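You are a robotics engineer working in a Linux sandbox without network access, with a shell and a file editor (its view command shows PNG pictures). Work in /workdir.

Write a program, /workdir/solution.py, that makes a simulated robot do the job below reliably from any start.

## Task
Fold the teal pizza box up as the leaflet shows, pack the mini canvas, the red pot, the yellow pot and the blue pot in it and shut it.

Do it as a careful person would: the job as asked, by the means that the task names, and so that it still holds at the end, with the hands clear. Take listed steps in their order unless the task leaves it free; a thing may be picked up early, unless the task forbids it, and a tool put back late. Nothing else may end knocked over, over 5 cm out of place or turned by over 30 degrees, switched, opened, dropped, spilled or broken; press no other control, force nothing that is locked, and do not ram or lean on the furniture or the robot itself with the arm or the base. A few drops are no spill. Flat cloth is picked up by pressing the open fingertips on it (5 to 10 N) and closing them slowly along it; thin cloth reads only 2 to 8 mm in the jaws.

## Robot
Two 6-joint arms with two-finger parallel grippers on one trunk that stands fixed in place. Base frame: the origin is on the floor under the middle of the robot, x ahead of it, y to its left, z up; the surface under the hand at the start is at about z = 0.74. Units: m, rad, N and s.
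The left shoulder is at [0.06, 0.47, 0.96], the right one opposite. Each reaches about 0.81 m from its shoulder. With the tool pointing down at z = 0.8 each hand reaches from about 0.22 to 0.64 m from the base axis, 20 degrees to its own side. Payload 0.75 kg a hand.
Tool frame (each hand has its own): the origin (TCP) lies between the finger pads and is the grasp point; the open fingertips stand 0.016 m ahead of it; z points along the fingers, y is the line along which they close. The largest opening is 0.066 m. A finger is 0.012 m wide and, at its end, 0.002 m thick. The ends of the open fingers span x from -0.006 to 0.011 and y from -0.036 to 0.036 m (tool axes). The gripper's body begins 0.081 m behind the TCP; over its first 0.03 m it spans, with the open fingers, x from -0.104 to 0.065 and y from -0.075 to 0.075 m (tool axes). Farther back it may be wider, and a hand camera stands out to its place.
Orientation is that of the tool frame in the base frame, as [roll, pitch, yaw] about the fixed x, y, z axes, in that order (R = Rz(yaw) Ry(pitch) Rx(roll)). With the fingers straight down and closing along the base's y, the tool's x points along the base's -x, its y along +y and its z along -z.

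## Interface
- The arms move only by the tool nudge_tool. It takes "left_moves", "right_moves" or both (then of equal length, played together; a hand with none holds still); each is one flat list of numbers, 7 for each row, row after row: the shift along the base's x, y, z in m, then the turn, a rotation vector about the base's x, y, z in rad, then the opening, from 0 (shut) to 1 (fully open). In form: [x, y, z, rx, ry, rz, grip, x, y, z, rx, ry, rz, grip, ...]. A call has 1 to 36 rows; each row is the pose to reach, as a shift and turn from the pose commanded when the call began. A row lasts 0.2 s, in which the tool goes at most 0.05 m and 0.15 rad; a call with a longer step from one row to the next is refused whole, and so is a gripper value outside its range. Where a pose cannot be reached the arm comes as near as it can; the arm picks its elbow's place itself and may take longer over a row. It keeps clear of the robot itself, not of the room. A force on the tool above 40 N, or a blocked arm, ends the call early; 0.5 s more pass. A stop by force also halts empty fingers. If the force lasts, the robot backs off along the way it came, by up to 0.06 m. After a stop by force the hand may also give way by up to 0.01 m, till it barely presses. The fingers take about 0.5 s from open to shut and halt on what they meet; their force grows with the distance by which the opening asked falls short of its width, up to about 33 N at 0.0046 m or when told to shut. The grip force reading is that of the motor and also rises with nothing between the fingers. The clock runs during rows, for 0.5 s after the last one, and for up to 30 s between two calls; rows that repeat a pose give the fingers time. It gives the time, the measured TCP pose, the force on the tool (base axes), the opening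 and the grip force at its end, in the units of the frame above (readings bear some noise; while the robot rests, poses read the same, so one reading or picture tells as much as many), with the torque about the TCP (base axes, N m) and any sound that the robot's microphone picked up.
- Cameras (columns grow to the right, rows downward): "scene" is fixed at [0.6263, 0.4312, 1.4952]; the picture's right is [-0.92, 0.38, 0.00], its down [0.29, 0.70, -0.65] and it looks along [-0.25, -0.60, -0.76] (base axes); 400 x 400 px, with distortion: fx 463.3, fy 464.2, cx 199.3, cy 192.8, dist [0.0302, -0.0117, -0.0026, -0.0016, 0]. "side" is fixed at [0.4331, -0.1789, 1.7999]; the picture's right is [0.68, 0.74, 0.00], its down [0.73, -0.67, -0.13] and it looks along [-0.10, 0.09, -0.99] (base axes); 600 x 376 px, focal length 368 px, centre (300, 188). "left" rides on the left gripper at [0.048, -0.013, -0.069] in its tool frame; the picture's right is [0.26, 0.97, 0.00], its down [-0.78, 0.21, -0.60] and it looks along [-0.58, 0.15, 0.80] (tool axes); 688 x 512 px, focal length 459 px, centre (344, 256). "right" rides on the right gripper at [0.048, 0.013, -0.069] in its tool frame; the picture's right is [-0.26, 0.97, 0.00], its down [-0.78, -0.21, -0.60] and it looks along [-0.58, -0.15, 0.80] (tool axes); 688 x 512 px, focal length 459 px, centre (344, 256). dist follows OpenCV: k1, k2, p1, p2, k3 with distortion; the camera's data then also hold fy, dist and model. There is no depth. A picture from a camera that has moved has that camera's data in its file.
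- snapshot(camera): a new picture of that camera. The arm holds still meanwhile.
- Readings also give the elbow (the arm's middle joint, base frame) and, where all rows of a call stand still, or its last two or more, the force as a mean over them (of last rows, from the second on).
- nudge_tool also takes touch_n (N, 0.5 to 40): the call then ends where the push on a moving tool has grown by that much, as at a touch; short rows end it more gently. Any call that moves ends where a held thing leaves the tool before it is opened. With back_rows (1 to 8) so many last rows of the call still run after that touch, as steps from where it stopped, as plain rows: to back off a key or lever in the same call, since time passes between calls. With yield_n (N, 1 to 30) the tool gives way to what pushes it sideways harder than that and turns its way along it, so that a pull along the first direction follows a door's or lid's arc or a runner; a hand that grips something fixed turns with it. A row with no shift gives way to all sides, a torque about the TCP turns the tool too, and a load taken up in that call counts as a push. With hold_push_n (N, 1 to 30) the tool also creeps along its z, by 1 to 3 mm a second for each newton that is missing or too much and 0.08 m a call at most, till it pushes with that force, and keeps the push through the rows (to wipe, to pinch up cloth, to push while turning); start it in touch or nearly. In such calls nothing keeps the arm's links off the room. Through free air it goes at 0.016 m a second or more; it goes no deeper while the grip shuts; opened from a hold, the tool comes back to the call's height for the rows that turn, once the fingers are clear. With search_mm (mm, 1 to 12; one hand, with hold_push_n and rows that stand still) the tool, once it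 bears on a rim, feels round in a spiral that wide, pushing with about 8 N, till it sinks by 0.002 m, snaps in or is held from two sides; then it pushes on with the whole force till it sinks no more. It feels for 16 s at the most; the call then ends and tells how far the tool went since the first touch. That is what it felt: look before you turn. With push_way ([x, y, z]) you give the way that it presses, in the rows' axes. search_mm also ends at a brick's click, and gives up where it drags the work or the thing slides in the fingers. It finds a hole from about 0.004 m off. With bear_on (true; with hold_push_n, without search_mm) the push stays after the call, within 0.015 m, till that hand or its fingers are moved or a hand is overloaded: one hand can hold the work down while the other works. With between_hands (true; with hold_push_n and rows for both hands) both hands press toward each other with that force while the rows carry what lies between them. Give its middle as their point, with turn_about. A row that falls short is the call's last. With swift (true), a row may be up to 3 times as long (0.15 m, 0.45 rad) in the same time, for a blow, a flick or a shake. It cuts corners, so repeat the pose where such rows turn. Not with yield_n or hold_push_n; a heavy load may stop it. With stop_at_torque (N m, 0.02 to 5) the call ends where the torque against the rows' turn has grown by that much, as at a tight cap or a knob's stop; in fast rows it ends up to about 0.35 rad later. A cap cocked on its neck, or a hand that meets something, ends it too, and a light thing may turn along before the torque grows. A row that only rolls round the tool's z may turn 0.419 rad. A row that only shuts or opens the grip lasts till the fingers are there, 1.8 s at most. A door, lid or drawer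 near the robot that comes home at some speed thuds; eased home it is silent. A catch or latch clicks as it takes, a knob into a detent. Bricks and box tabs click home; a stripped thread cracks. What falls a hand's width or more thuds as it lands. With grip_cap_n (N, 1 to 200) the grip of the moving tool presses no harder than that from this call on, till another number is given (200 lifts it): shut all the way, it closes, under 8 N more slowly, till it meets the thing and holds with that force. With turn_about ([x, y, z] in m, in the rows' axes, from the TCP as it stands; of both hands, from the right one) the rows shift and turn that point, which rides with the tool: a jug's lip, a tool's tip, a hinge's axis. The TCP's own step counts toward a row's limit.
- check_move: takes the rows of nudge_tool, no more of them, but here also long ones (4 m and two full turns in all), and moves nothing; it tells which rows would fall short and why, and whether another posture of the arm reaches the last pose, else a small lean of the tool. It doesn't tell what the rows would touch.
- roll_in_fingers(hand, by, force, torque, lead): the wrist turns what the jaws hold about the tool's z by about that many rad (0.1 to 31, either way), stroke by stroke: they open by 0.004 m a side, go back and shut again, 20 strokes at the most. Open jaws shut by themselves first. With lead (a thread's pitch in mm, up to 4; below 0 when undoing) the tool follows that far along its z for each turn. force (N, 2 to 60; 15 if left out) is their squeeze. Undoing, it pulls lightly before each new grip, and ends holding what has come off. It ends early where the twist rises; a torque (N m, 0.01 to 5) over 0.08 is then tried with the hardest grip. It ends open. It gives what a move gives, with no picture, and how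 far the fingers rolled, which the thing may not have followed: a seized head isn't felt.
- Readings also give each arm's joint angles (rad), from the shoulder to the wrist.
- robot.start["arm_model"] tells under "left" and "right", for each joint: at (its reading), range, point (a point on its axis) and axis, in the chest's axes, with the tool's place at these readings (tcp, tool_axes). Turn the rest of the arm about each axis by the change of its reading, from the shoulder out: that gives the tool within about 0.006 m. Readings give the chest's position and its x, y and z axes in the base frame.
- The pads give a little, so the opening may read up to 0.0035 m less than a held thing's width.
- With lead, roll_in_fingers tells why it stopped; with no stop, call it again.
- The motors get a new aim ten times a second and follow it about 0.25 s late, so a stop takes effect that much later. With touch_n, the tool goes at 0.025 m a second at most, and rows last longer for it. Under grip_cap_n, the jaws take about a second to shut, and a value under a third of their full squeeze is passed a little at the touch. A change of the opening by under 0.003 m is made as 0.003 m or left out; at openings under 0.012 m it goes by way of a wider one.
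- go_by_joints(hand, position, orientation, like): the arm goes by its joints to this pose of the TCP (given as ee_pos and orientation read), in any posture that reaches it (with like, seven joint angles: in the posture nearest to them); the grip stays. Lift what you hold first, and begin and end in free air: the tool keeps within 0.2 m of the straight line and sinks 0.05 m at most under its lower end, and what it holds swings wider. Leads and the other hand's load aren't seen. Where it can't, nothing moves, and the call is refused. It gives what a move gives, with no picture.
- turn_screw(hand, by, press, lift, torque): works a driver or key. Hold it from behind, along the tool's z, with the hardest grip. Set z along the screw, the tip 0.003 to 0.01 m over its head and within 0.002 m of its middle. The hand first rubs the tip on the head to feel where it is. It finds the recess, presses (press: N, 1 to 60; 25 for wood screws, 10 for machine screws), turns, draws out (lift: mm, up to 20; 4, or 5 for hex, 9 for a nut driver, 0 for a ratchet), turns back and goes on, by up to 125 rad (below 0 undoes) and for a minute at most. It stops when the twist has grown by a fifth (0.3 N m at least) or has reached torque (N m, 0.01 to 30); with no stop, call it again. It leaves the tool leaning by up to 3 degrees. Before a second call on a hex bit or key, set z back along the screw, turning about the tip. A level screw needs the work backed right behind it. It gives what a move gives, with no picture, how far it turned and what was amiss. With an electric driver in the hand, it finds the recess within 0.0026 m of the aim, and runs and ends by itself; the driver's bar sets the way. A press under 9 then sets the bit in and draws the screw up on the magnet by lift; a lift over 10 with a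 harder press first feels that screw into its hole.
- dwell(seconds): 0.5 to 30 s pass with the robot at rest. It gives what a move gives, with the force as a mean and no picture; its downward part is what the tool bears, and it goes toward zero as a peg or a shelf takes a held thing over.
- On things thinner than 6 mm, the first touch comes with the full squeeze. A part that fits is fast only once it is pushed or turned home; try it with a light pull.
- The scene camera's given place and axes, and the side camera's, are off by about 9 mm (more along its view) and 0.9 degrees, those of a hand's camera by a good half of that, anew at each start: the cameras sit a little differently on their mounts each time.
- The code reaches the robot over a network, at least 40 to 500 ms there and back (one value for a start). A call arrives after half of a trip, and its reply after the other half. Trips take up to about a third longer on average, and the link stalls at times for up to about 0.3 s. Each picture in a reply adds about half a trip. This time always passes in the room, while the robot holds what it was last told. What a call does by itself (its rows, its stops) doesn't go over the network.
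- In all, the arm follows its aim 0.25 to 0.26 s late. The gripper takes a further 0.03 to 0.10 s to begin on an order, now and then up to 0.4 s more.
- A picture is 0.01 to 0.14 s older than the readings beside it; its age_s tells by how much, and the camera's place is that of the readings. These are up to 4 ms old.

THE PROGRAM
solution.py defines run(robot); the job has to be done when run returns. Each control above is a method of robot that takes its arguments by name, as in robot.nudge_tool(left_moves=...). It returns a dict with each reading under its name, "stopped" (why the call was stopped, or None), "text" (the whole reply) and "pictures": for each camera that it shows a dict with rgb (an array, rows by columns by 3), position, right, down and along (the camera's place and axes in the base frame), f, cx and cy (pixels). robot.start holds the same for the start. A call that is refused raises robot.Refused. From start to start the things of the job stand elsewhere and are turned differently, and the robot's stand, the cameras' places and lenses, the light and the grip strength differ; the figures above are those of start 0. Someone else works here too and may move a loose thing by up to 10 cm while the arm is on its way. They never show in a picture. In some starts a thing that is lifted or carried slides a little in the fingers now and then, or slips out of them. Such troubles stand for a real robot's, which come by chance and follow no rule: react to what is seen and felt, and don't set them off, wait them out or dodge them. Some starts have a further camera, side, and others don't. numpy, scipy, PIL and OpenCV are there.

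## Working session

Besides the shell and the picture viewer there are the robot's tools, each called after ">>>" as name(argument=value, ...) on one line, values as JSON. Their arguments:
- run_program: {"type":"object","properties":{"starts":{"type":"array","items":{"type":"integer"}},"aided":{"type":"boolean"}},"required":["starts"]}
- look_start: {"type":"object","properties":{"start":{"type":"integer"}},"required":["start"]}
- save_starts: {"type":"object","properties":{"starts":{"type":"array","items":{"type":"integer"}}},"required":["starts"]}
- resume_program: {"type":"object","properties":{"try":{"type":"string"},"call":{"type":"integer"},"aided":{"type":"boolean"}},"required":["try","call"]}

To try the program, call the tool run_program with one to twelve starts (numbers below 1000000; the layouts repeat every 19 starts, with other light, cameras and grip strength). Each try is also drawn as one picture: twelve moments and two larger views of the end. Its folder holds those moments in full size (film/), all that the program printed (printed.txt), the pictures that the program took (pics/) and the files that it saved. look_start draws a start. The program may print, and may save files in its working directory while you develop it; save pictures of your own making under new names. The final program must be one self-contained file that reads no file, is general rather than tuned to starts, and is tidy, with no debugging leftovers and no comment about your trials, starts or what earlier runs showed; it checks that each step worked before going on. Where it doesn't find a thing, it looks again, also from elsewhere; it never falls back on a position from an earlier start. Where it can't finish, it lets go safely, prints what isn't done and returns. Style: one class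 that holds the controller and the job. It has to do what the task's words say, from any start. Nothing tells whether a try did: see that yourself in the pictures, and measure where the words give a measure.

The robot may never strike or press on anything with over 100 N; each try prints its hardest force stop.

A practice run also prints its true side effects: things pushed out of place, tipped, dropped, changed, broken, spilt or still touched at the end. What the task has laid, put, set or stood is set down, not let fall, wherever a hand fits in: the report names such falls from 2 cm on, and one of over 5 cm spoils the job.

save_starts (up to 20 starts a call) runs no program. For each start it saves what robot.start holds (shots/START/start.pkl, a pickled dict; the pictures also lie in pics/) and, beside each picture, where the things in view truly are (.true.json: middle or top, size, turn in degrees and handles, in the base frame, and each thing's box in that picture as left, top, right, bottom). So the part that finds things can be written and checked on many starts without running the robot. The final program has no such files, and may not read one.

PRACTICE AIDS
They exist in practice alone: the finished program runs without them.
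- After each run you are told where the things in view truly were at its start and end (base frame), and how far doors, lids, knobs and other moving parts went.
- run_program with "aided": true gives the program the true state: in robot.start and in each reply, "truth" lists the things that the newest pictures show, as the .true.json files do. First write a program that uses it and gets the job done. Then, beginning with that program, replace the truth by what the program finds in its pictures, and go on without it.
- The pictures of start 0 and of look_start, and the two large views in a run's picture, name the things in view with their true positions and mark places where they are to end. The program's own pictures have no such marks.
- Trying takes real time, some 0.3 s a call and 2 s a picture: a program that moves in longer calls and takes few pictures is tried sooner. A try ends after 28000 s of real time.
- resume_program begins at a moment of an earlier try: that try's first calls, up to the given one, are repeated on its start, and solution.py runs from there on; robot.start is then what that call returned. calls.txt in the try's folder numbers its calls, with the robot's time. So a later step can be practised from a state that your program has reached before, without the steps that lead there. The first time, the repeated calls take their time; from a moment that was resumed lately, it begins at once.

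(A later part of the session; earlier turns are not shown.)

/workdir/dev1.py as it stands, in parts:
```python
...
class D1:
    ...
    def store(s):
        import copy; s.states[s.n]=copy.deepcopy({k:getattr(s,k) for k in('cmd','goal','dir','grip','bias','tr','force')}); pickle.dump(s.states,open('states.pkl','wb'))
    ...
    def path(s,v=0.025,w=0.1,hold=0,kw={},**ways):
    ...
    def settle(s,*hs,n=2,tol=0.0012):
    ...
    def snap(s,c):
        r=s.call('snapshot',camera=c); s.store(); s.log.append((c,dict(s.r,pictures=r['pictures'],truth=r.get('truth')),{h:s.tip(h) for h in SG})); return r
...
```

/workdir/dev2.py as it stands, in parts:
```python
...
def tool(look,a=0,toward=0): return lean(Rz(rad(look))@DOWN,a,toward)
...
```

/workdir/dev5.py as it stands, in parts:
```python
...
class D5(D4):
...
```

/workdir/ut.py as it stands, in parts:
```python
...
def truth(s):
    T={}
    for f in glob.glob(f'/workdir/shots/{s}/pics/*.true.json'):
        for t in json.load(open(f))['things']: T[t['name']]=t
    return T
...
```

```bash
cd /workdir; cat dev3.py dev4.py dev5.py chk.py solution.py ut.py sv.py
```

```text
from dev2 import *
class D3(D2):
    def drag(s,h,x,y,yaw):
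        s.fix(); R=tool(-90)
        s.hold(h,0,40,R,15)
        c0,B0=s.c,s.B; s.c=np.array([x,y,.74]); s.B=Rz(rad(yaw))
        s.path(**{h:s.W((0,40,3.5),R,66,-15*Z)},v=0.01); s.path(**{h:s.W((0,40,8),R,66)}); s.up(h); s.sh('dragged',h); s.fix()
    def ratchet(s,h,out,hinge,L,along,look,name,high=48,last=46,a0=6,F=20,tilt=0,jump=True,cycles=2,clamp=True,keep=False):
        u=hd(out); t=np.cross(Z,u); R0=lean(tool(look),tilt,out+90); a=hinge-a0; o=min(66,L+a0+7); r0=9; yaw=0
        def P(r,o,g=None,f=F,z=4.5,y=0):
            R=Rz(rad(yaw+y))@lean(R0,r,out+180); Fv=-f*Z; arm=-np.sign(R[:,1]@u)*R[:,1]*o/2000+R[:,2]*0.014
            return s.F(u*a+t*along+Z*z,R,-u,o,g,np.r_[Fv,np.clip((r-r0-1.5)/4,0,1)*np.cross(arm,Fv)])
        T=lambda: (s.B.T@s.r[h+'_torque'])@t
        O=lambda: s.r[h+'_opening']*1000; G=lambda: s.r[h+'_finger_force']
        say=lambda x: print(f"{x}:{s.ang(name):.0f}/o{O():.0f}/g{G():.0f}/z{s.r[h+'_torque'][2]:.1f}",end=' ')
        arc=lambda r1,r2,*a,**k: [P(x,*a,**k) for x in np.linspace(r1,r2,int(abs(r2-r1)/5)+2)[1:]]
        r=-1.5
        if jump: s.jump(h,*P(r,o,z=70)[:2])
        s.path(**{h:P(r,o,f=0,z=12)}); s.settle(h)
        s.path(**{h:[P(r,o,f=2,z=5),P(r,o)]},v=0.006); s.sh('press',h)
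        while T()<0 and r<4: r+=1.5; s.path(**{h:P(r,o)})
        while T()>-0.15 and r>-9: r-=0.7; s.path(**{h:P(r,o)})
        r0=r+0.4; w=L+a0; g=w-8; print(f'r0 {r0:.1f}',end=' ')
        s.path(**{h:[P(r0,o),P(r0,w,g)]},kw=dict(grip_cap_n=11),hold=3); say('grip')
        s.path(**{h:[P(r0+8,w,g),P(r0+3,w,g),P(r0+3,w+5),P(r0,w+5)]},hold=1); say('first'); th=2; done=0
        for k in range(8):
            top=17 if k==0 else high
            w=min(O(),a0+L*np.cos(rad(th))); g=w-9
            s.path(**{h:P(r0,w,g)},hold=3,kw=dict(grip_cap_n=11 if k==0 else 15)); say('\ngrip'); r=r0; z0=s.r[h+'_torque'][2]
            for r1 in np.linspace(r0,top,3 if k==0 else 6)[1:]:
                w=O()
                if w-9<g-3.2: g=w-9
                s.path(**{h:arc(r,r1,w,g)},w=0.08); r=r1; say(f'r{r:.0f}')
                if G()<3: break
                yaw+=np.clip(s.r[h+'_torque'][2],-.5,.5)*4
            ok=G()>3; w=O(); peak=th+r-r0-(0 if ok else 8); rest=max(th,0.57*(peak-12)); rb=min(r,r0+rest-th+3); th=rest
            s.path(**{h:arc(r,rb,w,g)+[P(rb,x,f=12) for x in np.linspace(w,min(66,w+9),3)[1:]]+arc(rb,r0,min(66,w+9))}); say(f'back(y{yaw:.0f} th{th:.0f})'); yaw=0
            done+=ok and k>0
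            if done>=cycles: break
        w=O()
        if clamp:
            r0=-5; w=min(O(),a0+L*np.cos(rad(th))); s.path(**{h:P(1,w,w-9)},hold=2,kw=dict(grip_cap_n=16)); say('\ngrip')
            for k in range(12):
                w=O()
                if w<8: break
                s.path(**{h:[P(1,w-1,max(w-9,0),y=10),P(1,w-3,max(w-12,0),y=-10),P(1,w-4,max(w-12,0))]},w=.14); say('wig')
            a=hinge-1.4; w=3
            s.path(**{h:arc(1,last,w,0,f=6)}); say('top'); s.path(**{h:arc(last,0,w,0,f=4)})
            if keep: return
            w=40
        s.path(**{h:P(0,w,f=0,z=9)}); s.up(h); s.sh('\ndone',h)
    def ear(s,h,sx,sy,look,name,top=145,r=36,z=30,tilt=0):
        c=np.array([86.5*sx,88.3*sy,0]); sg=sx*sy
        def P(a,o,z=z,dx=0,g=None):
            Q=Rz(rad(a*sg)); return s.W(c+Q@np.array([dx*sx,r*sy,z]),Q@tool(look),o)
        s.jump(h,*P(-10,50,100,2)[:2]); s.path(**{h:[P(-10,50,70,2),P(-10,50,z,2)]}); s.settle(h,n=1)
        s.path(**{h:[P(-10,25,z,2),P(-10,0)]},hold=4,kw=dict(grip_cap_n=12))
        s.path(**{h:[P(a,0) for a in np.linspace(0,top,15)[1:]]},w=.14); s.call('dwell',seconds=7); s.sh('ear',h)
        rest=0.6*top
        s.path(**{h:[P(a,0) for a in np.linspace(top,rest,8)[1:]]},w=.14); s.path(**{h:P(rest,30)},hold=1); s.up(h,100); s.sh('ear',h)
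from dev3 import *
class D4(D3):
    def ratchet(s,h,out,hinge,L,along,look,name,tops=(9,12,14,18,26,46),a0=7,F=20,tilt=0,jump=True,last=46,tries=14,v=0):
        u=hd(out); t=np.cross(Z,u); R0=lean(tool(look),tilt,out+90); a=hinge-a0; o=min(66,L+a0+7); r0=9
        def P(r,o,g=None,f=F,z=4.5,y=0):
            R=Rz(rad(y))@lean(R0,r,out+180); Fv=-f*Z; arm=-np.sign(R[:,1]@u)*R[:,1]*o/2000+R[:,2]*0.014
            return s.F(u*a+t*along+Z*z,R,-u,o,None if g is None else max(g,0),np.r_[Fv,np.clip((r-r0-1.5)/4,0,1)*np.cross(arm,Fv)])
        T=lambda: (s.B.T@s.r[h+'_torque'])@t
        O=lambda: s.r[h+'_opening']*1000; G=lambda: s.r[h+'_finger_force']
        say=lambda x: print(f"{x}:{s.ang(name):.0f}/o{O():.0f}/g{G():.0f}",end=' ')
        arc=lambda r1,r2,*a,**k: [P(x,*a,**k) for x in np.linspace(r1,r2,int(abs(r2-r1)/5)+2)[1:]]
        go=lambda x,**k: s.path(**{h:x},**k)
        r=-1.5
        if jump: s.jump(h,*P(r,o,z=70)[:2])
        go(P(r,o,f=0,z=12)); s.settle(h)
        go([P(r,o,f=2,z=5),P(r,o)],v=0.006); s.sh('press',h)
        while T()<0 and r<4: r+=1.5; go(P(r,o))
        while T()>-0.15 and r>-9: r-=0.7; go(P(r,o))
        r0=r+0.4; print(f'r0 {r0:.1f}',end=' '); k=0; th=0; done=False; w0=None
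        for n in range(tries):
            r=r0+(1.2 if th>3 else 0); w=a0+L*np.cos(rad(th))+1.5
            go([P(r,o),P(r,w,w-9)],hold=2,kw=dict(grip_cap_n=10 if th<15 else 15))
            for i in range(3):
                if G()>6: break
                w=O(); go(P(r,w-3,w-9),hold=2)
            say('\ngrip'); w=O()
            if th<12 and k>0 and w-L*np.cos(rad(th))<a0-4:
                d=a0-1-(w-L*np.cos(rad(th))); go([P(r,w,o),P(r,o),P(r,o,f=0,z=8)]); a-=d; go([P(r,o,f=0,z=8),P(r,o,f=2,z=5),P(r,o)]); print(f'shift {d:.1f}',end=''); continue
            if th>24:
                for i in range(10):
                    go([P(r,w-1,w-9,y=7),P(r,w-3,w-12,y=-7),P(r,w-4,w-12)],w=.14); say('wig'); gain=w-O(); w=O()
                    if w<8 or gain<2.5: break
                if w<8: done=True; break
            top=tops[min(k,len(tops)-1)]; w2=w-a0*(1-np.cos(rad(top)))
            go([P(r+top*x,w+(w2-w)*x*x,w-9+(w2-w)*x*x) for x in np.linspace(0,1,int(top/5)+2)[1:]],w=0.08); say(f'up{top}')
            if G()>3 or O()<w-12 and th>24:
                rest=max(th,0.57*(th+top*1.1-12)); rb=r+rest-th+2.5; th=rest; k+=1; w=O()
                go(arc(r+top,rb,w,w-9)+[P(rb,x,f=12) for x in np.linspace(w,o,4)[1:]]+arc(rb,r0+1,o))
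            else:
                k=max(k-1,0); th=max(0,th-2)
                go([P(r+top,w,o,f=12),P(r+top,w,o,f=12)]+arc(r+top,r+8,w,o,f=12)+[P(r+8,o)]+arc(r+8,r0+1,o))
            say('back')
        w=o
        if done:
            r0=-5; a=hinge-1.4; w=3
            go(arc(1,last,w,0,f=6)); say('top'); go(arc(last,0,w,0,f=4)); w=45
        go(P(0,w,f=0,z=9)); s.up(h); s.sh('\ndone',h)
from dev4 import *
class D5(D4):
    def hold(s,h,x,y,R,push=20,high=90,jump=True):
        z=4.5+4.8*abs(R[2,0])
        if jump: s.jump(h,*s.W((x,y,high),R)[:2])
        else: s.path(**{h:s.W((x,y,high),R,66)})
        s.path(**{h:s.W((x,y,12),R,66)}); s.settle(h,n=1)
        s.path(**{h:[s.W((x,y,z),R,66,-2*Z),s.W((x,y,z-1),R,66,-push*Z)]},v=0.006); s.sh('hold',h)
    def unhold(s,h,z=90):
        p=s.goal[h][0].copy(); s.path(**{h:[(p+Z*.004,),(np.r_[p[:2],.74+z/1000],)]})
    def under(s,x=55):
        h='right'; R=tool(-90)
        s.path(right=[s.W((92,-20,95),R,50)]); s.path(right=s.W((92,-20,25),R,50)); s.settle(h,n=1)
        s.path(right=[s.W((90,-20,25),R,25),s.W((88,-20,25),R,0)],hold=4,kw=dict(grip_cap_n=18)); s.sh('clamp',h)
        L=tool(180,58,270); P=lambda y,z:s.F((x,y,z),L,hd(270),66)
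        s.jump('left',*P(-240,70)[:2]); s.path(left=P(-230,7),kw=dict(grip_cap_n=200)); s.settle('left'); s.sh('pre','left')
        s.path(right=s.W((88,-20,50),R,0)); s.sh('lift',h)
        s.path(left=P(-182,6)); s.sh('under','left')
        s.path(right=[s.W((88,-20,32),R,0),s.W((90,-20,32),R,50),s.W((90,-20,32),R,50),s.W((90,-20,100),R,50)]); s.sh('down',h)
    def front1(s,x=55):
        P=lambda r,a,l,xx=x:s.F((xx,-91.5-r*np.cos(rad(a)),1.4+r*np.sin(rad(a))),tool(180,l,270),hd(270),66)
        for r,a,l in((88,15,58),(75,30,58),(60,45,58),(48,65,52),(44,85,48),(44,93,45)):
            s.path(left=P(r,a,l),v=.012)
        s.call('dwell',seconds=4); s.sh('up','left')
        s.path(left=[P(44,80,48),P(48,55,52),P(60,35,58),P(130,20,58)]); s.sh('rest','left')
    def front2(s,x=0,way=((-175,60,50,40),(-140,62,50,40),(-110,76,45,50),(-80,80,35,60),(-62,70,20,60),(-58,55,5,60),(-64,36,0,42),(-72,27,0,24),(-79,22,0,14),(-83,20,0,8))):
        for y,z,l,o in way:
            s.path(left=s.F((x,y,z),tool(180,l,270),hd(90),o),v=.012); s.sh(f'{y},{z}','left',parts='Rs Ls Rfe Lfe fw top iw')
    def curl(s,way,x=0,d=36,k=.16):
        for fw,top,iw,l,o in way:
            e=lambda a:np.array([0,-np.cos(rad(a)),np.sin(rad(a))]); n=e(fw+top+iw+90)
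            p=np.array([x,-91.5,1.4])+51*e(fw)+6.9*e(fw+top)+d*e(fw+top+iw)-2*n
            f=k*min(1,top/14)/d*1000*n
            if o is None: o=np.clip(p[1]+95+max(p[2]-38,0),10,66)
            s.path(left=s.F(p,tool(180,l,270),hd(90),o,None,f),v=.012); s.sh(f'{fw},{top},{iw}','left',parts='Rs Ls Rfe Lfe fw top iw'); s.snap('side' if 'side' in s.robot.start['pictures'] else 'scene') if 0 else 0
    def over(s,h,out,y,look=-90,top=160,f=8,r=38,hinge=86.5,dwell=0,start=55):
        u=hd(out); R=tool(look)
        def A(th,f=0,gap=0):
            e=u*np.cos(rad(th))+Z*np.sin(rad(th)); n=-u*np.sin(rad(th))+Z*np.cos(rad(th))
            p=u*hinge+Z*1.4+np.array([0,y,0])+e*r-n*(2+gap)
            if th<90: p=p+u*(51.3-r)*np.cos(rad(th))
            return s.F(p,R,u,66,None,f*n)
        if start: p=A(start,0,8); s.jump(h,np.r_[p[0][:2],.83],p[1]); s.path(**{h:p}); s.settle(h,n=1)
        s.path(**{h:[A(x,np.interp(x,[65,110,min(136,top-1),top],[0,3,3,f])) for x in np.linspace(65,top,8)]},v=.015,hold=2); s.sh(f'top{top} {f}',h)
        for i in range(0,dwell,30): s.call('dwell',seconds=min(30,dwell-i)); s.sh('dwell',h)
        s.path(**{h:[A(x,np.interp(x,[85,125],[0,3])) for x in np.linspace(top,85,5)[1:]]+[A(70,0,5)]},v=.02); s.sh('rest',h)
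from dev2 import *
np.set_printoptions(precision=2,suppress=True,linewidth=170)
def Q(h,p,R,c=(.39,-.035),yaw=180):
    B=Rz(rad(yaw)); q=ik(h,np.array([*c,.74])+B@np.array(p)/1000,B@R)
    return None if q is None else q
if __name__=='__main__':
  for look in (0,180):
    for x,y,z,l in((55,-210,35,58),(55,-140,64,58),(55,-62,74,45),(0,-187,41,50),(0,-130,56,45),(0,-105,63,35),(0,-90,60,20),(0,-88,20,0)):
        print(look,x,y,z,l,Q('left',(x,y,z),tool(look,l,270)))
import sys; sys.path.insert(0,'/workdir')
from dev5 import *
def run(robot):
    s=D5(robot,(46,171)); s.fix()
    def st(tag): s.sh(tag,'left',parts='fw top iw'); x=[l for l in s.r['text'].split('\n') if not l.startswith(('left','right','chest','clock'))]; x and print(x)
    P=lambda y,z,o,g=None,f=None,l=0:s.F((0,y,z),tool(180,l,90),hd(90),o,g,f)
    s.path(left=P(-60,22,44)); s.path(left=P(-58,7,44)); s.settle('left',n=1); st('low')
    s.path(left=P(-70,7,26),hold=1); st('26')
    s.path(left=P(-76,8,18,14),hold=1); st('18')
    s.path(left=P(-81,9,12,0),hold=3,kw=dict(grip_cap_n=200)); st('shut')
    s.path(left=P(-81,9,12,0,(0,-5,3)),hold=1); st('f5')
    s.path(left=P(-81,9,12,0,(0,-10,5),3),hold=1); st('f10')
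    s.path(left=P(-81,9,12,0)); st('f0')
    s.path(left=P(-73,9,30),hold=2); st('open'); s.up('left',80); st('up')
    s.path(left=s.W((0,-87,70),tool(180),0)); s.path(left=s.W((0,-87,60),tool(180),0))
    for f in (4,15):
        s.path(left=s.W((0,-87,54),tool(180),0,-f*Z),hold=2); st(f'f{f}')
    s.up('left',100); st('up')
import pickle,json,glob,cv2,numpy as np
from scipy.spatial.transform import Rotation as Rot
np.set_printoptions(precision=4,suppress=True,linewidth=170)
def start(s): return pickle.load(open(f'/workdir/shots/{s}/start.pkl','rb'))
def truth(s):
    T={}
    for f in glob.glob(f'/workdir/shots/{s}/pics/*.true.json'):
        for t in json.load(open(f))['things']: T[t['name']]=t
    return T
def boxpose(T):
    "x,y,yaw fitted to the part centres"
    if isinstance(T,list): T={t['name']:t for t in T}
    L={'left side':(-86.5,0),'right side':(86.5,0),'inner wall':(0,-149.4),'right front ear':(112.6,-88.3),'left front ear':(-112.6,-88.3),'left back ear':(-112.6,88.3),'right back ear':(112.6,88.3),'wall top':(0,-142.5),'front wall':(0,-91.5),'back wall':(0,91.5),'lid':(0,142.8),'lid flap':(0,315.9)}
    A=[(0,0)];B=[T['teal pizza box']['centre'][:2]]
    for k,v in L.items():
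        if 'teal pizza box '+k in T: A.append(v);B.append(T['teal pizza box '+k]['pivot'][:2])
    A=np.array(A)/1000;B=np.array(B); a=A-A.mean(0);b=B-B.mean(0)
    th=np.arctan2((a[:,0]*b[:,1]-a[:,1]*b[:,0]).sum(),(a*b).sum())
    R=np.array([[np.cos(th),-np.sin(th)],[np.sin(th),np.cos(th)]])
    return np.r_[B.mean(0)-R@A.mean(0),th]
def proj(p,X):
    d=X-p['position']; z=d@p['along']; x=d@p['right']/z; y=d@p['down']/z
    if 'dist' in p:
        k1,k2,p1,p2,k3=p['dist']; r=x*x+y*y; g=1+k1*r+k2*r*r+k3*r**3
        x,y=x*g+2*p1*x*y+p2*(r+2*x*x),y*g+p1*(r+2*y*y)+2*p2*x*y
    return np.stack([p['f']*x+p['cx'],p.get('fy',p['f'])*y+p['cy']],-1)
def rect(p,bp,sc=2,ext=(-170,170,-230,390),z=0.743):
    xs=np.arange(ext[0],ext[1],1/sc)/1000; ys=np.arange(ext[3],ext[2],-1/sc)/1000
    x,y=np.meshgrid(xs,ys); c,s=np.cos(bp[2]),np.sin(bp[2])
    X=np.stack([bp[0]+c*x-s*y,bp[1]+s*x+c*y,x*0+z],-1)
    u=proj(p,X).astype(np.float32)
    return cv2.remap(p['rgb'],u[...,0],u[...,1],cv2.INTER_CUBIC)
def save(n,im): cv2.imwrite('/workdir/v/'+n+'.png',np.ascontiguousarray(im[...,::-1]) if im.ndim==3 else im)
def tile(ims,n):
    h=max(i.shape[0] for i in ims);w=max(i.shape[1] for i in ims)
    ims=[np.pad(i,((0,h-i.shape[0]),(0,w-i.shape[1]),(0,0))) for i in ims]
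    while len(ims)%n: ims.append(ims[0]*0)
    return np.vstack([np.hstack(ims[i:i+n]) for i in range(0,len(ims),n)])
import sys,glob,os
from ut import *
r=sorted(glob.glob('/workdir/runs/*'))[-1] if len(sys.argv)<2 or sys.argv[1]=='-' else glob.glob('/workdir/runs/'+sys.argv[1]+'*')[0]
F=[f for f in sorted(glob.glob(r+'/pics/*.png')) if not os.path.basename(f).startswith('000')]
if len(sys.argv)>2: F=eval('F['+sys.argv[2]+']')
n=3 if len(F)<=6 else 4 if len(F)<=16 else 5; w=1500//n
I=[]
for f in F:
    im=cv2.imread(f)[...,::-1]; im=(255*(im/255)**0.7).astype(np.uint8)
    k=min(w/im.shape[1],w*.75/im.shape[0]); im=cv2.resize(im,None,fx=k,fy=k,interpolation=cv2.INTER_AREA)
    cv2.putText(im,os.path.basename(f)[:-4],(3,14),0,0.5,(255,255,0),1); I.append(im)
save('a',tile(I,n)); print(r)
```

```bash
cd /workdir; ls runs | tail -8; ls runs/048_start17 runs/048_start17/film; cat runs/048_start17/printed.txt; cat runs/046_start17/printed.txt | tail -30
```

```text
042_start17
043_start17
044_start17
045_start17
046_start17
047_start17
048_start17
049_start17
runs/048_start17:
calls.txt
film
film.png
pics
printed.txt
solution.py
states.pkl

runs/048_start17/film:
00_330s.png
01_330s.png
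02_330s.png
03_350s.png
04_350s.png
05_350s.png
06_350s.png
07_350s.png
08_350s.png
09_350s.png
10_350s.png
11_350s.png
177 up l[  0 -90  78] e[ 0  0 -2] o30/0 | 384,-33,741 177 t0 Rs=89 Ls=89 Rfe=90 Lfe=90 Rbe=-12 Lbe=-11 fw=90 top=70 iw=106
182 f2 l[  0 -86  56] e[0 1 2] o0/23 | 384,-33,741 177 t0 fw=90 top=70 iw=106
[]
183 f6 l[  1 -87  56] e[1 0 2] o0/24 | 384,-33,741 177 t0 fw=90 top=70 iw=106
[]
184 f12 l[  0 -87  55] e[0 0 1] o0/24 | 384,-33,741 177 t0 fw=90 top=70 iw=106
[]
185 f20 l[  0 -88  55] e[ 0 -1  1] o0/23 | 384,-33,741 177 t0 fw=90 top=70 iw=106
[]
186 up l[  0 -88  99] e[ 0 -1 -1] o0/23 | 384,-33,741 177 t0 Rs=89 Ls=89 Rfe=90 Lfe=90 Rbe=-12 Lbe=-11 fw=90 top=70 iw=106
188 free | 383,-33,741 177 t0 Rs=89 Ls=89 Rfe=90 Lfe=90 Rbe=-12 Lbe=-11 fw=90 top=70 iw=106
105 top152 7 r[25 32 26] e[0 1 5] o66/0 | 389,-35,741 178 t0 Rs=141 Ls=82 Rfe=-8 Lfe=-5 Rbe=-8 Lbe=-5
106 dwell r[23 31 23] e[-3  1  2] o66/1 | 390,-35,741 178 t0 Rs=148 Ls=82 Rfe=-28 Lfe=-5 Rbe=-28 Lbe=-5
107 rest r[83 28 34] e[ 1 -1  0] o66/0 | 390,-35,742 178 t0 Rs=88 Ls=82 Rfe=-12 Lfe=-5 Rbe=-12 Lbe=-5
112 top152 7 r[-22  27  29] e[-3 -4  8] o66/0 | 388,-35,741 177 t0 Rs=88 Ls=143 Rfe=-12 Lfe=-12 Rbe=-12 Lbe=-12
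113 dwell r[-19  26  27] e[ 1 -4  6] o66/1 | 387,-36,741 177 t0 Rs=88 Ls=147 Rfe=-12 Lfe=-25 Rbe=-12 Lbe=-25
114 rest r[-78  33  34] e[0 3 0] o66/0 | 386,-36,742 177 t0 Rs=88 Ls=88 Rfe=-12 Lfe=-11 Rbe=-12 Lbe=-11
120 hold r[  1 120   6] e[1 0 0] o66/0 | 385,-35,741 177 t0 Rs=88 Ls=87 Rbe=-12 Lbe=-11
126 ear l[ 65 -50  34] e[-1  2  1] o2/13 | 385,-35,742 177 t0 Rs=88 Rfe=150 Rbe=-12 Lbe=-11
129 ear l[ 43 -89 100] e[-1 -1  0] o30/0 | 385,-35,741 177 t0 Rs=88 Rfe=88 Rbe=-12 Lbe=-11
135 ear l[-67 -50  32] e[-1  1 -1] o2/13 | 385,-34,742 177 t0 Ls=90 Rfe=88 Lfe=149 Rbe=-12 Lbe=-11
138 ear l[-44 -87 100] e[1 0 0] o30/0 | 385,-34,741 177 t0 Ls=88 Rfe=88 Lfe=88 Rbe=-12 Lbe=-11
144 clamp r[ 86 -20  25] e[0 0 0] o2/19 | 383,-34,741 177 t0 Rs=90 Ls=88 Rfe=88 Lfe=88 Rbe=-12 Lbe=-11
148 pre l[  54 -212   35] e[0 1 0] o66/0 | 384,-34,741 177 t0 Rs=90 Ls=88 Rfe=88 Lfe=88 Rbe=-12 Lbe=-11
149 lift r[ 86 -21  49] e[ 0  0 -1] o2/19 | 383,-35,755 177 t6 Rs=84 Ls=87 Rfe=88 Lfe=88 Rbe=-12 Lbe=-11
150 under l[  55 -165   35] e[2 1 1] o66/0 | 383,-35,755 177 t6 Rs=84 Ls=87 Rfe=88 Lfe=88 Rbe=-12 Lbe=-11
151 down r[ 89 -16  99] e[ 0  2 -1] o50/0 | 384,-32,746 177 t3 Rs=84 Ls=87 Rfe=88 Lfe=88 Rbe=-12 Lbe=-11
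155 hold r[ 1 53  6] e[ 1 -1  1] o65/0 | 384,-33,741 177 t0 Rs=84 Ls=87 Rfe=88 Lfe=88 Rbe=-12 Lbe=-11 fw=6 top=3 iw=2
162 up l[ 51 -70  68] e[-4 -3  0] o66/0 | 384,-35,741 177 t0 Rs=84 Ls=87 Rfe=90 Lfe=90 Rbe=-12 Lbe=-11 fw=89
163 rest l[  56 -197   74] e[1 1 0] o66/0 | 384,-35,741 177 t0 Rs=84 Ls=87 Rfe=88 Lfe=88 Rbe=-12 Lbe=-11 fw=48
165 52,0,0 l[   1 -166   59] e[1 0 0] o40/0 | 384,-35,741 177 t0 Rs=84 Ls=87 Rfe=88 Lfe=88 fw=52 top=1 iw=1
166 70,5,4 l[   4 -133   73] e[4 4 1] o50/0 | 384,-35,741 177 t0 Rs=84 Ls=87 Rfe=88 Lfe=88 fw=75 top=2 iw=2
167 85,15,10 l[  9 -98  75] e[ 9 10  2] o60/0 | 384,-35,741 177 t0 Rs=84 Ls=87 Rfe=91 Lfe=90 fw=90 top=13 iw=11
168 90,40,12 l[  9 -84  64] e[ 9  7 -1] o66/0 | 384,-35,741 177 t0 Rs=84 Ls=87 Rfe=93 Lfe=92 fw=91 top=42 iw=14
169 90,75,12 l[  7 -79  48] e[ 7  3 -1] o66/0 | 384,-35,741 177 t0 Rs=87 Ls=88 Rfe=96 Lfe=91 fw=89 top=76 iw=13
170 90,90,35 l[  0 -80  33] e[ 0 -3  1] o41/1 | 384,-35,741 177 t0 Rs=90 Ls=90 Rfe=89 Lfe=89 fw=84 top=66 iw=66
171 90,90,60 l[ -3 -89  21] e[-3 -7 -1] o30/2 | 384,-35,741 177 t0 Rs=90 Ls=90 Rfe=90 Lfe=90 fw=89 top=84 iw=81
172 90,90,78 l[ -2 -85  21] e[-2  1  3] o22/5 | 384,-34,741 177 t0 Rs=90 Ls=90 Rfe=90 Lfe=90 fw=89 top=83 iw=82
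174 -83,17 l[ -2 -85  23] e[-2  2  6] o11/20 | 384,-33,741 177 t0 Rs=89 Ls=89 Rfe=90 Lfe=90 fw=90 top=70 iw=105
176 open l[  0 -89  20] e[0 1 0] o30/0 | 384,-33,741 177 t0 Rs=89 Ls=89 Rfe=90 Lfe=90 Rbe=-12 Lbe=-11 fw=90 top=70 iw=106
```

View /workdir/start0/pics/000_scene.png

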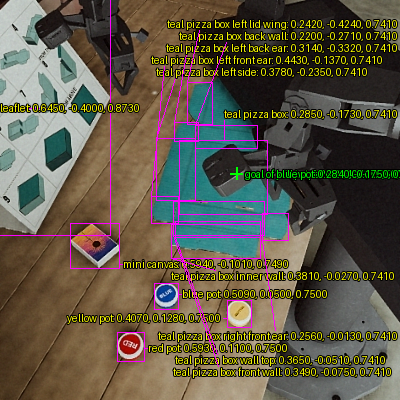

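```bash
cd /workdir; python3 -c "
from ut import *
T=truth(17)
for k,v in T.items(): print(v)
"; ls v | head -80
```

```text
{'name': 'teal pizza box', 'centre': [0.408, -0.032, 0.741], 'size': [0.173, 0.183, 0.003], 'yaw': 177.0, 'tilt': 0, 'foot_top_z': [0.74, 0.743]}
{'name': 'mini canvas', 'centre': [0.551, 0.341, 0.749], 'size': [0.052, 0.076, 0.018], 'yaw': -136.0, 'tilt': 0, 'foot_top_z': [0.74, 0.758], 'box': [103, 170, 208, 282]}
{'name': 'teal pizza box inside', 'top': [0.408, -0.034, 0.743], 'size': [0.146, 0.146], 'yaw': 177.0}
{'name': 'red pot', 'centre': [0.433, 0.311, 0.75], 'size': [0.041, 0.041, 0.02], 'yaw': -96.0, 'tilt': 0, 'foot_top_z': [0.74, 0.76], 'box': [25, 0, 119, 83]}
{'name': 'yellow pot', 'centre': [0.379, 0.222, 0.75], 'size': [0.041, 0.041, 0.02], 'yaw': -60.0, 'tilt': 0, 'foot_top_z': [0.74, 0.76]}
{'name': 'blue pot', 'centre': [0.285, 0.218, 0.75], 'size': [0.041, 0.041, 0.02], 'yaw': -122.0, 'tilt': 0, 'foot_top_z': [0.74, 0.76]}
{'name': 'teal pizza box right side', 'centre': [0.296, -0.026, 0.741], 'moves': 'turns', 'axis': [0.06, 1.0, 0.0], 'pivot': [0.322, -0.027, 0.741], 'now': 0.0, 'shut_open': [90.0, 0.0]}
{'name': 'teal pizza box right back ear', 'centre': [0.289, -0.142, 0.741], 'handles': [[0.292, -0.165, 0.741]], 'moves': 'turns', 'axis': [-1.0, 0.06, 0.0], 'pivot': [0.29, -0.114, 0.741], 'now': 0.0, 'shut_open': [90.0, 0.0]}
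{'name': 'teal pizza box right front ear', 'centre': [0.303, 0.091, 0.741], 'handles': [[0.308, 0.114, 0.741]], 'moves': 'turns', 'axis': [1.0, -0.06, 0.0], 'pivot': [0.3, 0.062, 0.741], 'now': -0.0, 'shut_open': [90.0, 0.0]}
{'name': 'teal pizza box back wall', 'centre': [0.401, -0.15, 0.741], 'moves': 'turns', 'axis': [-1.0, 0.06, 0.0], 'pivot': [0.402, -0.124, 0.741], 'now': -0.0, 'shut_open': [90.0, 0.0]}
{'name': 'teal pizza box front wall', 'centre': [0.415, 0.085, 0.741], 'moves': 'turns', 'axis': [1.0, -0.06, 0.0], 'pivot': [0.413, 0.059, 0.741], 'now': -0.0, 'shut_open': [90.0, 0.0]}
{'name': 'teal pizza box wall top', 'centre': [0.416, 0.113, 0.741], 'moves': 'turns', 'axis': [1.0, -0.06, 0.0], 'pivot': [0.416, 0.11, 0.741], 'now': -0.0, 'shut_open': [90.0, 0.0]}
{'name': 'teal pizza box inner wall', 'centre': [0.418, 0.142, 0.741], 'handles': [[0.419, 0.159, 0.741]], 'moves': 'turns', 'axis': [1.0, -0.06, 0.0], 'pivot': [0.417, 0.117, 0.741], 'now': 0.0, 'shut_open': [90.0, 0.0]}
{'name': 'teal pizza box right lid wing', 'centre': [0.292, -0.259, 0.741], 'handles': [[0.277, -0.27, 0.741]], 'moves': 'turns', 'axis': [0.06, 1.0, 0.0], 'pivot': [0.313, -0.257, 0.741], 'now': 0.0, 'shut_open': [90.0, 0.0]}
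{'name': 'teal pizza box left side', 'centre': [0.52, -0.039, 0.741], 'moves': 'turns', 'axis': [-0.06, -1.0, 0.0], 'pivot': [0.494, -0.038, 0.741], 'now': 0.0, 'shut_open': [90.0, 0.0]}
{'name': 'teal pizza box lid', 'centre': [0.394, -0.261, 0.741], 'moves': 'turns', 'axis': [-1.0, 0.06, 0.0], 'pivot': [0.4, -0.175, 0.741], 'now': 0.0, 'shut_open': [90.0, 0.0]}
a.png
b.png
c17.pkl
cal17.pkl
```

```bash
cd /workdir; cat > solution.py <<'E'
import sys; sys.path.insert(0,'/workdir')
from dev5 import *
def run(robot):
    s=D5(robot,(46,176)); s.fix()
    def st(tag):
        s.sh(tag,'left',parts='fw top iw Rfe Lfe'); x=[l for l in s.r['text'].split('\n') if not l.startswith(('left','right','chest','clock'))]; x and print(x)
    P=lambda y,z,o,g=None,f=None,l=0,x=0:s.F((x,y,z),tool(180,l,90),hd(90),o,g,f)
    print(list(s.r.keys()))
    s.path(left=P(-72,14,40)); s.settle('left',n=1); st('low')
    for f in (3,6,9,12):
        s.path(left=P(-81,14,40,None,(0,-f,-f/3)),hold=2); st(f'f{f}')
    s.path(left=P(-76,14,30)); st('f0')
    s.path(left=P(-78,22,30)); s.path(left=P(-81,22,11,0),hold=4,kw=dict(grip_cap_n=200)); st('shut')
    for f in (5,10,15,20):
        s.path(left=P(-81,20,11,0,(0,0,-f)),hold=2); st(f'down{f}')
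    s.path(left=P(-81,18,11,0)); s.path(left=P(-73,18,30),hold=2); st('open'); s.up('left',80); st('up')
    s.snap('left')
E
```

```text
(no output)
```

>>> resume_program(try="046_start17", call=176, aided=true)

```text
start 17: the program ran to its end; ended at 356 s after 16 calls; force stops 0; side effects: kit box is still touched; picture: runs/050_start17/film.png
truly, at the start (base frame, m): teal pizza box middle [0.408, -0.032, 0.741], turned 177.0 degrees; mini canvas middle [0.551, 0.341, 0.749], turned -136.0 degrees; teal pizza box inside top [0.408, -0.034, 0.743], turned 177.0 degrees; red pot middle [0.433, 0.311, 0.75], turned -96.0 degrees; yellow pot middle [0.379, 0.222, 0.75], turned -60.0 degrees; blue pot middle [0.285, 0.218, 0.75], turned -122.0 degrees; teal pizza box right side middle [0.296, -0.026, 0.741], turned to 0.0 degrees (shut 90.0, open 0.0); teal pizza box right back ear middle [0.289, -0.142, 0.741], turned to 0.0 degrees (shut 90.0, open 0.0); teal pizza box right front ear middle [0.303, 0.091, 0.741], turned to -0.0 degrees (shut 90.0, open 0.0); teal pizza box back wall middle [0.401, -0.15, 0.741], turned to -0.0 degrees (shut 90.0, open 0.0); teal pizza box front wall middle [0.415, 0.085, 0.741], turned to -0.0 degrees (shut 90.0, open 0.0); teal pizza box wall top middle [0.416, 0.113, 0.741], turned to -0.0 degrees (shut 90.0, open 0.0); teal pizza box inner wall middle [0.418, 0.142, 0.741], turned to 0.0 degrees (shut 90.0, open 0.0); teal pizza box right lid wing middle [0.292, -0.259, 0.741], turned to 0.0 degrees (shut 90.0, open 0.0); teal pizza box left side middle [0.52, -0.039, 0.741], turned to 0.0 degrees (shut 90.0, open 0.0); teal pizza box lid middle [0.394, -0.261, 0.741], turned to 0.0 degrees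 (shut 90.0, open 0.0)
truly, at the end (base frame, m): teal pizza box middle [0.39, -0.022, 0.741], turned 175.0 degrees; mini canvas middle [0.551, 0.341, 0.749], turned -136.0 degrees; teal pizza box inside top [0.39, -0.023, 0.743], turned 175.0 degrees; red pot middle [0.433, 0.311, 0.75], turned -96.0 degrees; yellow pot middle [0.389, 0.209, 0.75], turned -35.0 degrees; blue pot middle [0.285, 0.218, 0.75], turned -122.0 degrees; teal pizza box inner wall middle [0.399, 0.076, 0.796], turned to 65.8 degrees (shut 90.0, open 0.0); teal pizza box back wall middle [0.38, -0.139, 0.742], turned to 0.4 degrees (shut 90.0, open 0.0); teal pizza box wall top middle [0.401, 0.1, 0.785], turned to 44.8 degrees (shut 90.0, open 0.0); teal pizza box front wall middle [0.4, 0.085, 0.762], turned to 52.1 degrees (shut 90.0, open 0.0); teal pizza box right front ear middle [0.34, 0.072, 0.768], turned to 88.4 degrees (shut 90.0, open 0.0); teal pizza box left front ear middle [0.456, 0.062, 0.768], turned to 87.9 degrees (shut 90.0, open 0.0); teal pizza box right back ear middle [0.287, -0.129, 0.767], turned to -12.0 degrees (shut 90.0, open 0.0); teal pizza box right side middle [0.303, -0.014, 0.767], turned to 87.9 degrees (shut 90.0, open 0.0); teal pizza box left back ear middle [0.472, -0.146, 0.767], turned to -10.7 degrees (shut 90.0, open 0.0); teal pizza box left side middle [0.477, -0.03, 0.767], turned to 87.5 degrees (shut 90.0, open 0.0)
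truly, parts that move: teal pizza box right side turns from 90 (shut) to 0 (open) degrees: 0 at the start, 0 to 88.9 on the way, 87.9 at the end; teal pizza box right back ear turns from 90 (shut) to 0 (open) degrees: 0 at the start, -12.1 to 0 on the way, -12 at the end; teal pizza box right front ear turns from 90 (shut) to 0 (open) degrees: -0 at the start, -0 to 90 on the way, 88.4 at the end; teal pizza box back wall turns from 90 (shut) to 0 (open) degrees: -0 at the start, -0 to 0.4 on the way, 0.4 at the end; teal pizza box front wall turns from 90 (shut) to 0 (open) degrees: -0 at the start, -0 to 90.5 on the way, 52.1 at the end; teal pizza box wall top turns from 90 (shut) to 0 (open) degrees: -0 at the start, -0 to 71.2 on the way, 44.8 at the end; teal pizza box inner wall turns from 90 (shut) to 0 (open) degrees: 0 at the start, 0 to 111.7 on the way, 65.8 at the end; teal pizza box right lid wing turns from 90 (shut) to 0 (open) degrees: 0 at the start, 0 to 0 on the way, 0 at the end
['stopped', 'text', 'clock', 'left_ee_pos', 'left_orientation', 'left_wrist_force', 'left_mean force', 'left_torque', 'left_opening', 'left_finger_force', 'left_joint angles', 'left_elbow', 'right_ee_pos', 'right_orientation', 'right_wrist_force', 'right_mean force', 'right_torque', 'right_opening', 'right_finger_force', 'right_joint angles', 'right_elbow', "left joints allow a turn about the tool's z of", 'chest position', 'chest axes', 'truth', 'pictures', 'arm_model']
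177 low l[  1 -92  14] e[1 0 0] o40/0 | 384,-33,741 177 t0 Rfe=90 Lfe=90 fw=90 top=70 iw=106
178 f3 l[  -3 -102   11] e[ 0 -1 -3] o41/4 | 383,-33,741 178 t0 Rfe=90 Lfe=90 fw=90 top=70 iw=109
179 f6 l[  -4 -104   11] e[-1 -4 -3] o42/7 | 383,-32,741 178 t0 Rfe=90 Lfe=90 fw=90 top=70 iw=110
180 f9 l[  -3 -104   12] e[-3 -9 -2] o42/8 | 384,-27,741 177 t0 Rfe=90 Lfe=90 fw=90 top=70 iw=110
181 f12 l[  -3 -105   13] e[ -8 -17  -1] o42/8 | 388,-20,741 176 t0 Rfe=90 Lfe=90 fw=90 top=70 iw=110
182 f0 l[  3 -76  15] e[-2 -1  1] o30/1 | 388,-17,741 176 t0 Rfe=90 Lfe=90 fw=90 top=71 iw=108
184 shut l[  3 -87  21] e[ -6 -13  -1] o8/30 | 390,-21,741 175 t0 Rfe=90 Lfe=90 fw=90 top=68 iw=112
185 down5 l[  2 -87  20] e[ -6 -13   0] o8/30 | 390,-21,741 175 t0 Rfe=90 Lfe=90 fw=90 top=68 iw=112
186 down10 l[  2 -87  20] e[ -6 -13   0] o8/30 | 390,-21,741 175 t0 Rfe=90 Lfe=90 fw=90 top=68 iw=112
187 down15 l[  2 -87  20] e[ -6 -13   0] o8/29 | 390,-21,741 175 t0 Rfe=90 Lfe=90 fw=90 top=69 iw=111
188 down20 l[  2 -86  21] e[ -7 -12   1] o8/30 | 390,-21,741 175 t0 Rfe=90 Lfe=90 fw=90 top=69 iw=111
190 open l[  5 -79  19] e[-3 -2  1] o30/1 | 390,-22,741 175 t0 Rfe=89 Lfe=89 fw=88 top=63 iw=90
191 up l[  6 -80  78] e[-2 -4 -2] o30/0 | 390,-22,741 175 t0 Rfe=88 Lfe=88 fw=52 top=45 iw=66
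```

```bash
cd /workdir; python3 - <<'E'
from ut import *
S,L=pickle.load(open('runs/003_start17/log.pkl','rb'))
print(len(L))
import os
print(sorted(os.listdir('runs/003_start17/pics'))[:80])
E
python3 sv.py 003 0:20
```

```text
234
['000_left.json', '000_left.png', '000_right.json', '000_right.png', '000_scene.json', '000_scene.png', '000_side.json', '000_side.png', '006_left.json', '006_left.png', '009_left.json', '009_left.png', '011_left.json', '011_left.png', '013_left.json', '013_left.png', '023_left.json', '023_left.png', '025_left.json', '025_left.png', '027_left.json', '027_left.png', '030_left.json', '030_left.png', '039_left.json', '039_left.png', '041_left.json', '041_left.png', '044_left.json', '044_left.png', '046_left.json', '046_left.png', '055_left.json', '055_left.png', '058_left.json', '058_left.png', '060_left.json', '060_left.png', '063_left.json', '063_left.png', '072_left.json', '072_left.png', '074_left.json', '074_left.png', '077_left.json', '077_left.png', '079_left.json', '079_left.png', '088_left.json', '088_left.png', '091_left.json', '091_left.png', '093_left.json', '093_left.png', '095_left.json', '095_left.png', '104_left.json', '104_left.png', '107_left.json', '107_left.png', '109_left.json', '109_left.png', '111_left.json', '111_left.png', '121_left.json', '121_left.png', '123_left.json', '123_left.png', '125_left.json', '125_left.png', '128_left.json', '128_left.png', '130_left.json', '130_left.png', '132_left.json', '132_left.png', '134_left.json', '134_left.png', '139_right.json', '139_right.png']
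/workdir/runs/003_start17
```

View /workdir/v/a.png

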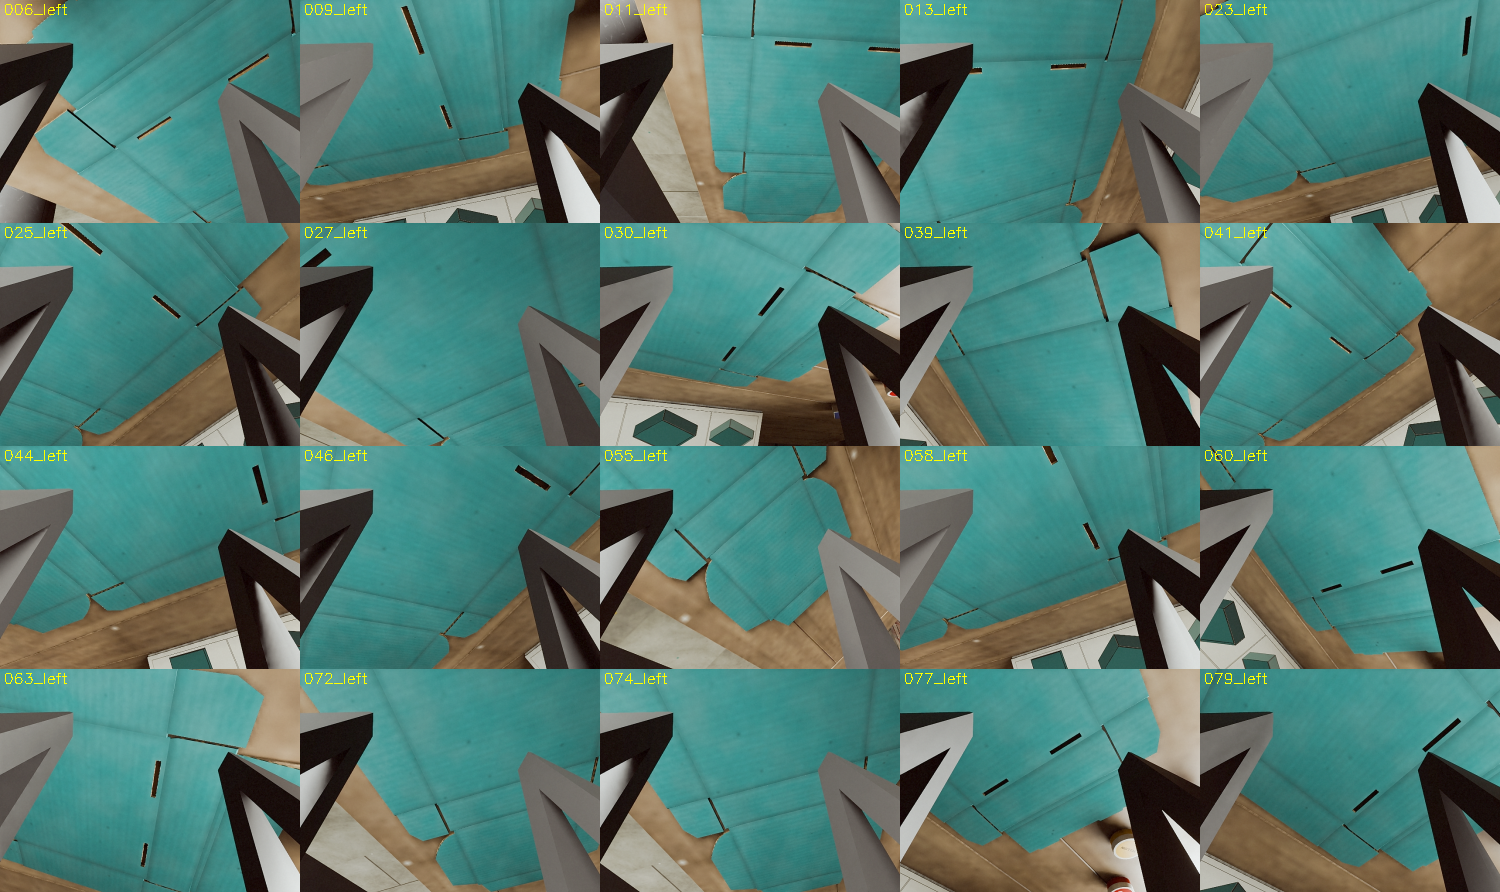

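```bash
cd /workdir; cat > solution.py <<'E'
import sys; sys.path.insert(0,'/workdir')
from dev5 import *
def run(robot):
    s=D5(robot,(46,176)); s.fix()
    def st(tag):
        s.store(); x=[l for l in s.r['text'].split('\n') if not l.startswith(('left','right','chest','clock'))]; x and print(x)
        print(s.n,tag,s.loc('left').round(1),f"o{s.r['left_opening']*1000:.1f}/{s.r['left_finger_force']:.0f}",[s.ang(k) for k in('front wall','wall top','inner wall')],np.round(s.B.T@s.r['left_wrist_force']))
    P=lambda z,o,f=None:s.W((0,-87.5,z),tool(180),o,f)
    s.path(left=P(30,30)); s.settle('left',n=1); st('pre')
    s.path(left=P(30,0),hold=5,kw=dict(grip_cap_n=8)); st('shut')
    for z in (26,22,18):
        s.path(left=P(z,0,(0,0,-10)),hold=1,v=.005); st(f'down{z}')
    s.path(left=P(18,0,(0,0,-10)),hold=3,kw=dict(grip_cap_n=14)); st('14')
    for z in (14,10):
        s.path(left=P(z,0,(0,0,-18)),hold=1,v=.005); st(f'down{z}')
    s.path(left=P(12,0)); s.path(left=P(12,30),hold=2); st('open'); s.up('left',80); st('up')
E
```

```text
(no output)
```

>>> resume_program(try="046_start17", call=176, aided=true)

```text
start 17: the program ran to its end; ended at 352 s after 12 calls; force stops 0; side effects: kit box is still touched; picture: runs/051_start17/film.png
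truly, at the start (base frame, m): teal pizza box middle [0.408, -0.032, 0.741], turned 177.0 degrees; mini canvas middle [0.551, 0.341, 0.749], turned -136.0 degrees; teal pizza box inside top [0.408, -0.034, 0.743], turned 177.0 degrees; red pot middle [0.433, 0.311, 0.75], turned -96.0 degrees; yellow pot middle [0.379, 0.222, 0.75], turned -60.0 degrees; blue pot middle [0.285, 0.218, 0.75], turned -122.0 degrees; teal pizza box right side middle [0.296, -0.026, 0.741], turned to 0.0 degrees (shut 90.0, open 0.0); teal pizza box right back ear middle [0.289, -0.142, 0.741], turned to 0.0 degrees (shut 90.0, open 0.0); teal pizza box right front ear middle [0.303, 0.091, 0.741], turned to -0.0 degrees (shut 90.0, open 0.0); teal pizza box back wall middle [0.401, -0.15, 0.741], turned to -0.0 degrees (shut 90.0, open 0.0); teal pizza box front wall middle [0.415, 0.085, 0.741], turned to -0.0 degrees (shut 90.0, open 0.0); teal pizza box wall top middle [0.416, 0.113, 0.741], turned to -0.0 degrees (shut 90.0, open 0.0); teal pizza box inner wall middle [0.418, 0.142, 0.741], turned to 0.0 degrees (shut 90.0, open 0.0); teal pizza box right lid wing middle [0.292, -0.259, 0.741], turned to 0.0 degrees (shut 90.0, open 0.0); teal pizza box left side middle [0.52, -0.039, 0.741], turned to 0.0 degrees (shut 90.0, open 0.0); teal pizza box lid middle [0.394, -0.261, 0.741], turned to 0.0 degrees (shut 90.0, open 0.0)
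truly, at the end (base frame, m): teal pizza box middle [0.383, -0.033, 0.741], turned 178.0 degrees; mini canvas middle [0.551, 0.341, 0.749], turned -136.0 degrees; teal pizza box inside top [0.383, -0.035, 0.743], turned 178.0 degrees; red pot middle [0.433, 0.311, 0.75], turned -96.0 degrees; yellow pot middle [0.389, 0.209, 0.75], turned -35.0 degrees; blue pot middle [0.285, 0.218, 0.75], turned -122.0 degrees; teal pizza box wall top middle [0.387, 0.055, 0.793], turned to 78.2 degrees (shut 90.0, open 0.0); teal pizza box back wall middle [0.378, -0.15, 0.742], turned to 0.3 degrees (shut 90.0, open 0.0); teal pizza box inner wall middle [0.387, 0.052, 0.769], turned to 100.8 degrees (shut 90.0, open 0.0); teal pizza box front wall middle [0.387, 0.059, 0.767], turned to 89.6 degrees (shut 90.0, open 0.0); teal pizza box left front ear middle [0.445, 0.053, 0.768], turned to 89.6 degrees (shut 90.0, open 0.0); teal pizza box right front ear middle [0.329, 0.058, 0.768], turned to 89.6 degrees (shut 90.0, open 0.0); teal pizza box right side middle [0.296, -0.029, 0.767], turned to 88.7 degrees (shut 90.0, open 0.0); teal pizza box left side middle [0.47, -0.037, 0.767], turned to 88.7 degrees (shut 90.0, open 0.0); teal pizza box right back ear middle [0.286, -0.145, 0.767], turned to -12.0 degrees (shut 90.0, open 0.0); teal pizza box left back ear middle [0.471, -0.153, 0.767], turned to -10.7 degrees (shut 90.0, open 0.0)
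truly, parts that move: teal pizza box right side turns from 90 (shut) to 0 (open) degrees: 0 at the start, 0 to 88.9 on the way, 88.7 at the end; teal pizza box right back ear turns from 90 (shut) to 0 (open) degrees: 0 at the start, -12.1 to 0 on the way, -12 at the end; teal pizza box right front ear turns from 90 (shut) to 0 (open) degrees: -0 at the start, -0 to 89.6 on the way, 89.6 at the end; teal pizza box back wall turns from 90 (shut) to 0 (open) degrees: -0 at the start, -0 to 0.3 on the way, 0.3 at the end; teal pizza box front wall turns from 90 (shut) to 0 (open) degrees: -0 at the start, -0 to 89.7 on the way, 89.6 at the end; teal pizza box wall top turns from 90 (shut) to 0 (open) degrees: -0 at the start, -0 to 79 on the way, 78.2 at the end; teal pizza box inner wall turns from 90 (shut) to 0 (open) degrees: 0 at the start, 0 to 106.4 on the way, 100.8 at the end; teal pizza box right lid wing turns from 90 (shut) to 0 (open) degrees: 0 at the start, 0 to 0 on the way, 0 at the end
178 pre [ -0.5 -87.6  30.4] o29.8/0 [89.6, 69.8, 106.3] [-2.  1. -5.]
179 shut [ -0.7 -86.2  33. ] o10.9/8 [89.7, 70.0, 104.5] [-4.  4. -0.]
180 down26 [ -2.4 -86.2  29. ] o11.2/10 [89.6, 69.9, 105.3] [ 3. -5. 14.]
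181 down22 [ -1.7 -85.4  26.1] o11.2/10 [89.6, 69.9, 105.4] [-3.  3. 15.]
182 down18 [ -1.8 -85.3  22.4] o11.5/11 [89.6, 69.9, 105.5] [-2.  2. 16.]
183 14 [ -1.9 -85.4  22.4] o10.9/12 [89.6, 69.9, 106.2] [ 1. -2. 16.]
184 down14 [ -0.4 -86.7  10.1] o8.6/16 [89.7, 78.3, 102.1] [-2.  3. 14.]
185 down10 [ -0.4 -86.7  10.1] o8.6/17 [89.7, 78.8, 101.6] [-3.  3. 19.]
187 open [ -0.6 -89.2  11.2] o29.6/0 [89.6, 78.2, 100.8] [-1.  2. -3.]
188 up [ -1.8 -86.3  78.2] o29.6/0 [89.6, 78.2, 100.8] [-0. -1. -5.]
```

```bash
cd /workdir
cat > solution.py <<'E'
import sys; sys.path.insert(0,'/workdir')
from dev5 import *
def run(robot):
    s=D5(robot,(51,188)); s.fix()
    def st(tag):
        s.store(); x=[l for l in s.r['text'].split('\n') if not l.startswith(('left','right','chest','clock'))]; x and print(x)
        print(s.n,tag,s.loc('left').round(1),f"o{s.r['left_opening']*1000:.1f}/{s.r['left_finger_force']:.0f}",[s.ang(k) for k in('front wall','wall top','inner wall')],np.round(s.B.T@s.r['left_wrist_force']))
    P=lambda z,f=None:s.W((0,-85,z),tool(90),0,f)
    s.path(left=P(75),hold=2); s.path(left=P(62)); s.settle('left',n=1); st('pre')
    for f in (3,8,14,20,26):
        s.path(left=P(54,(0,0,-f)),hold=2,v=.005); st(f'f{f}')
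    s.up('left',100); st('up')
    s.snap('left')
E
```

```text
(no output)
```

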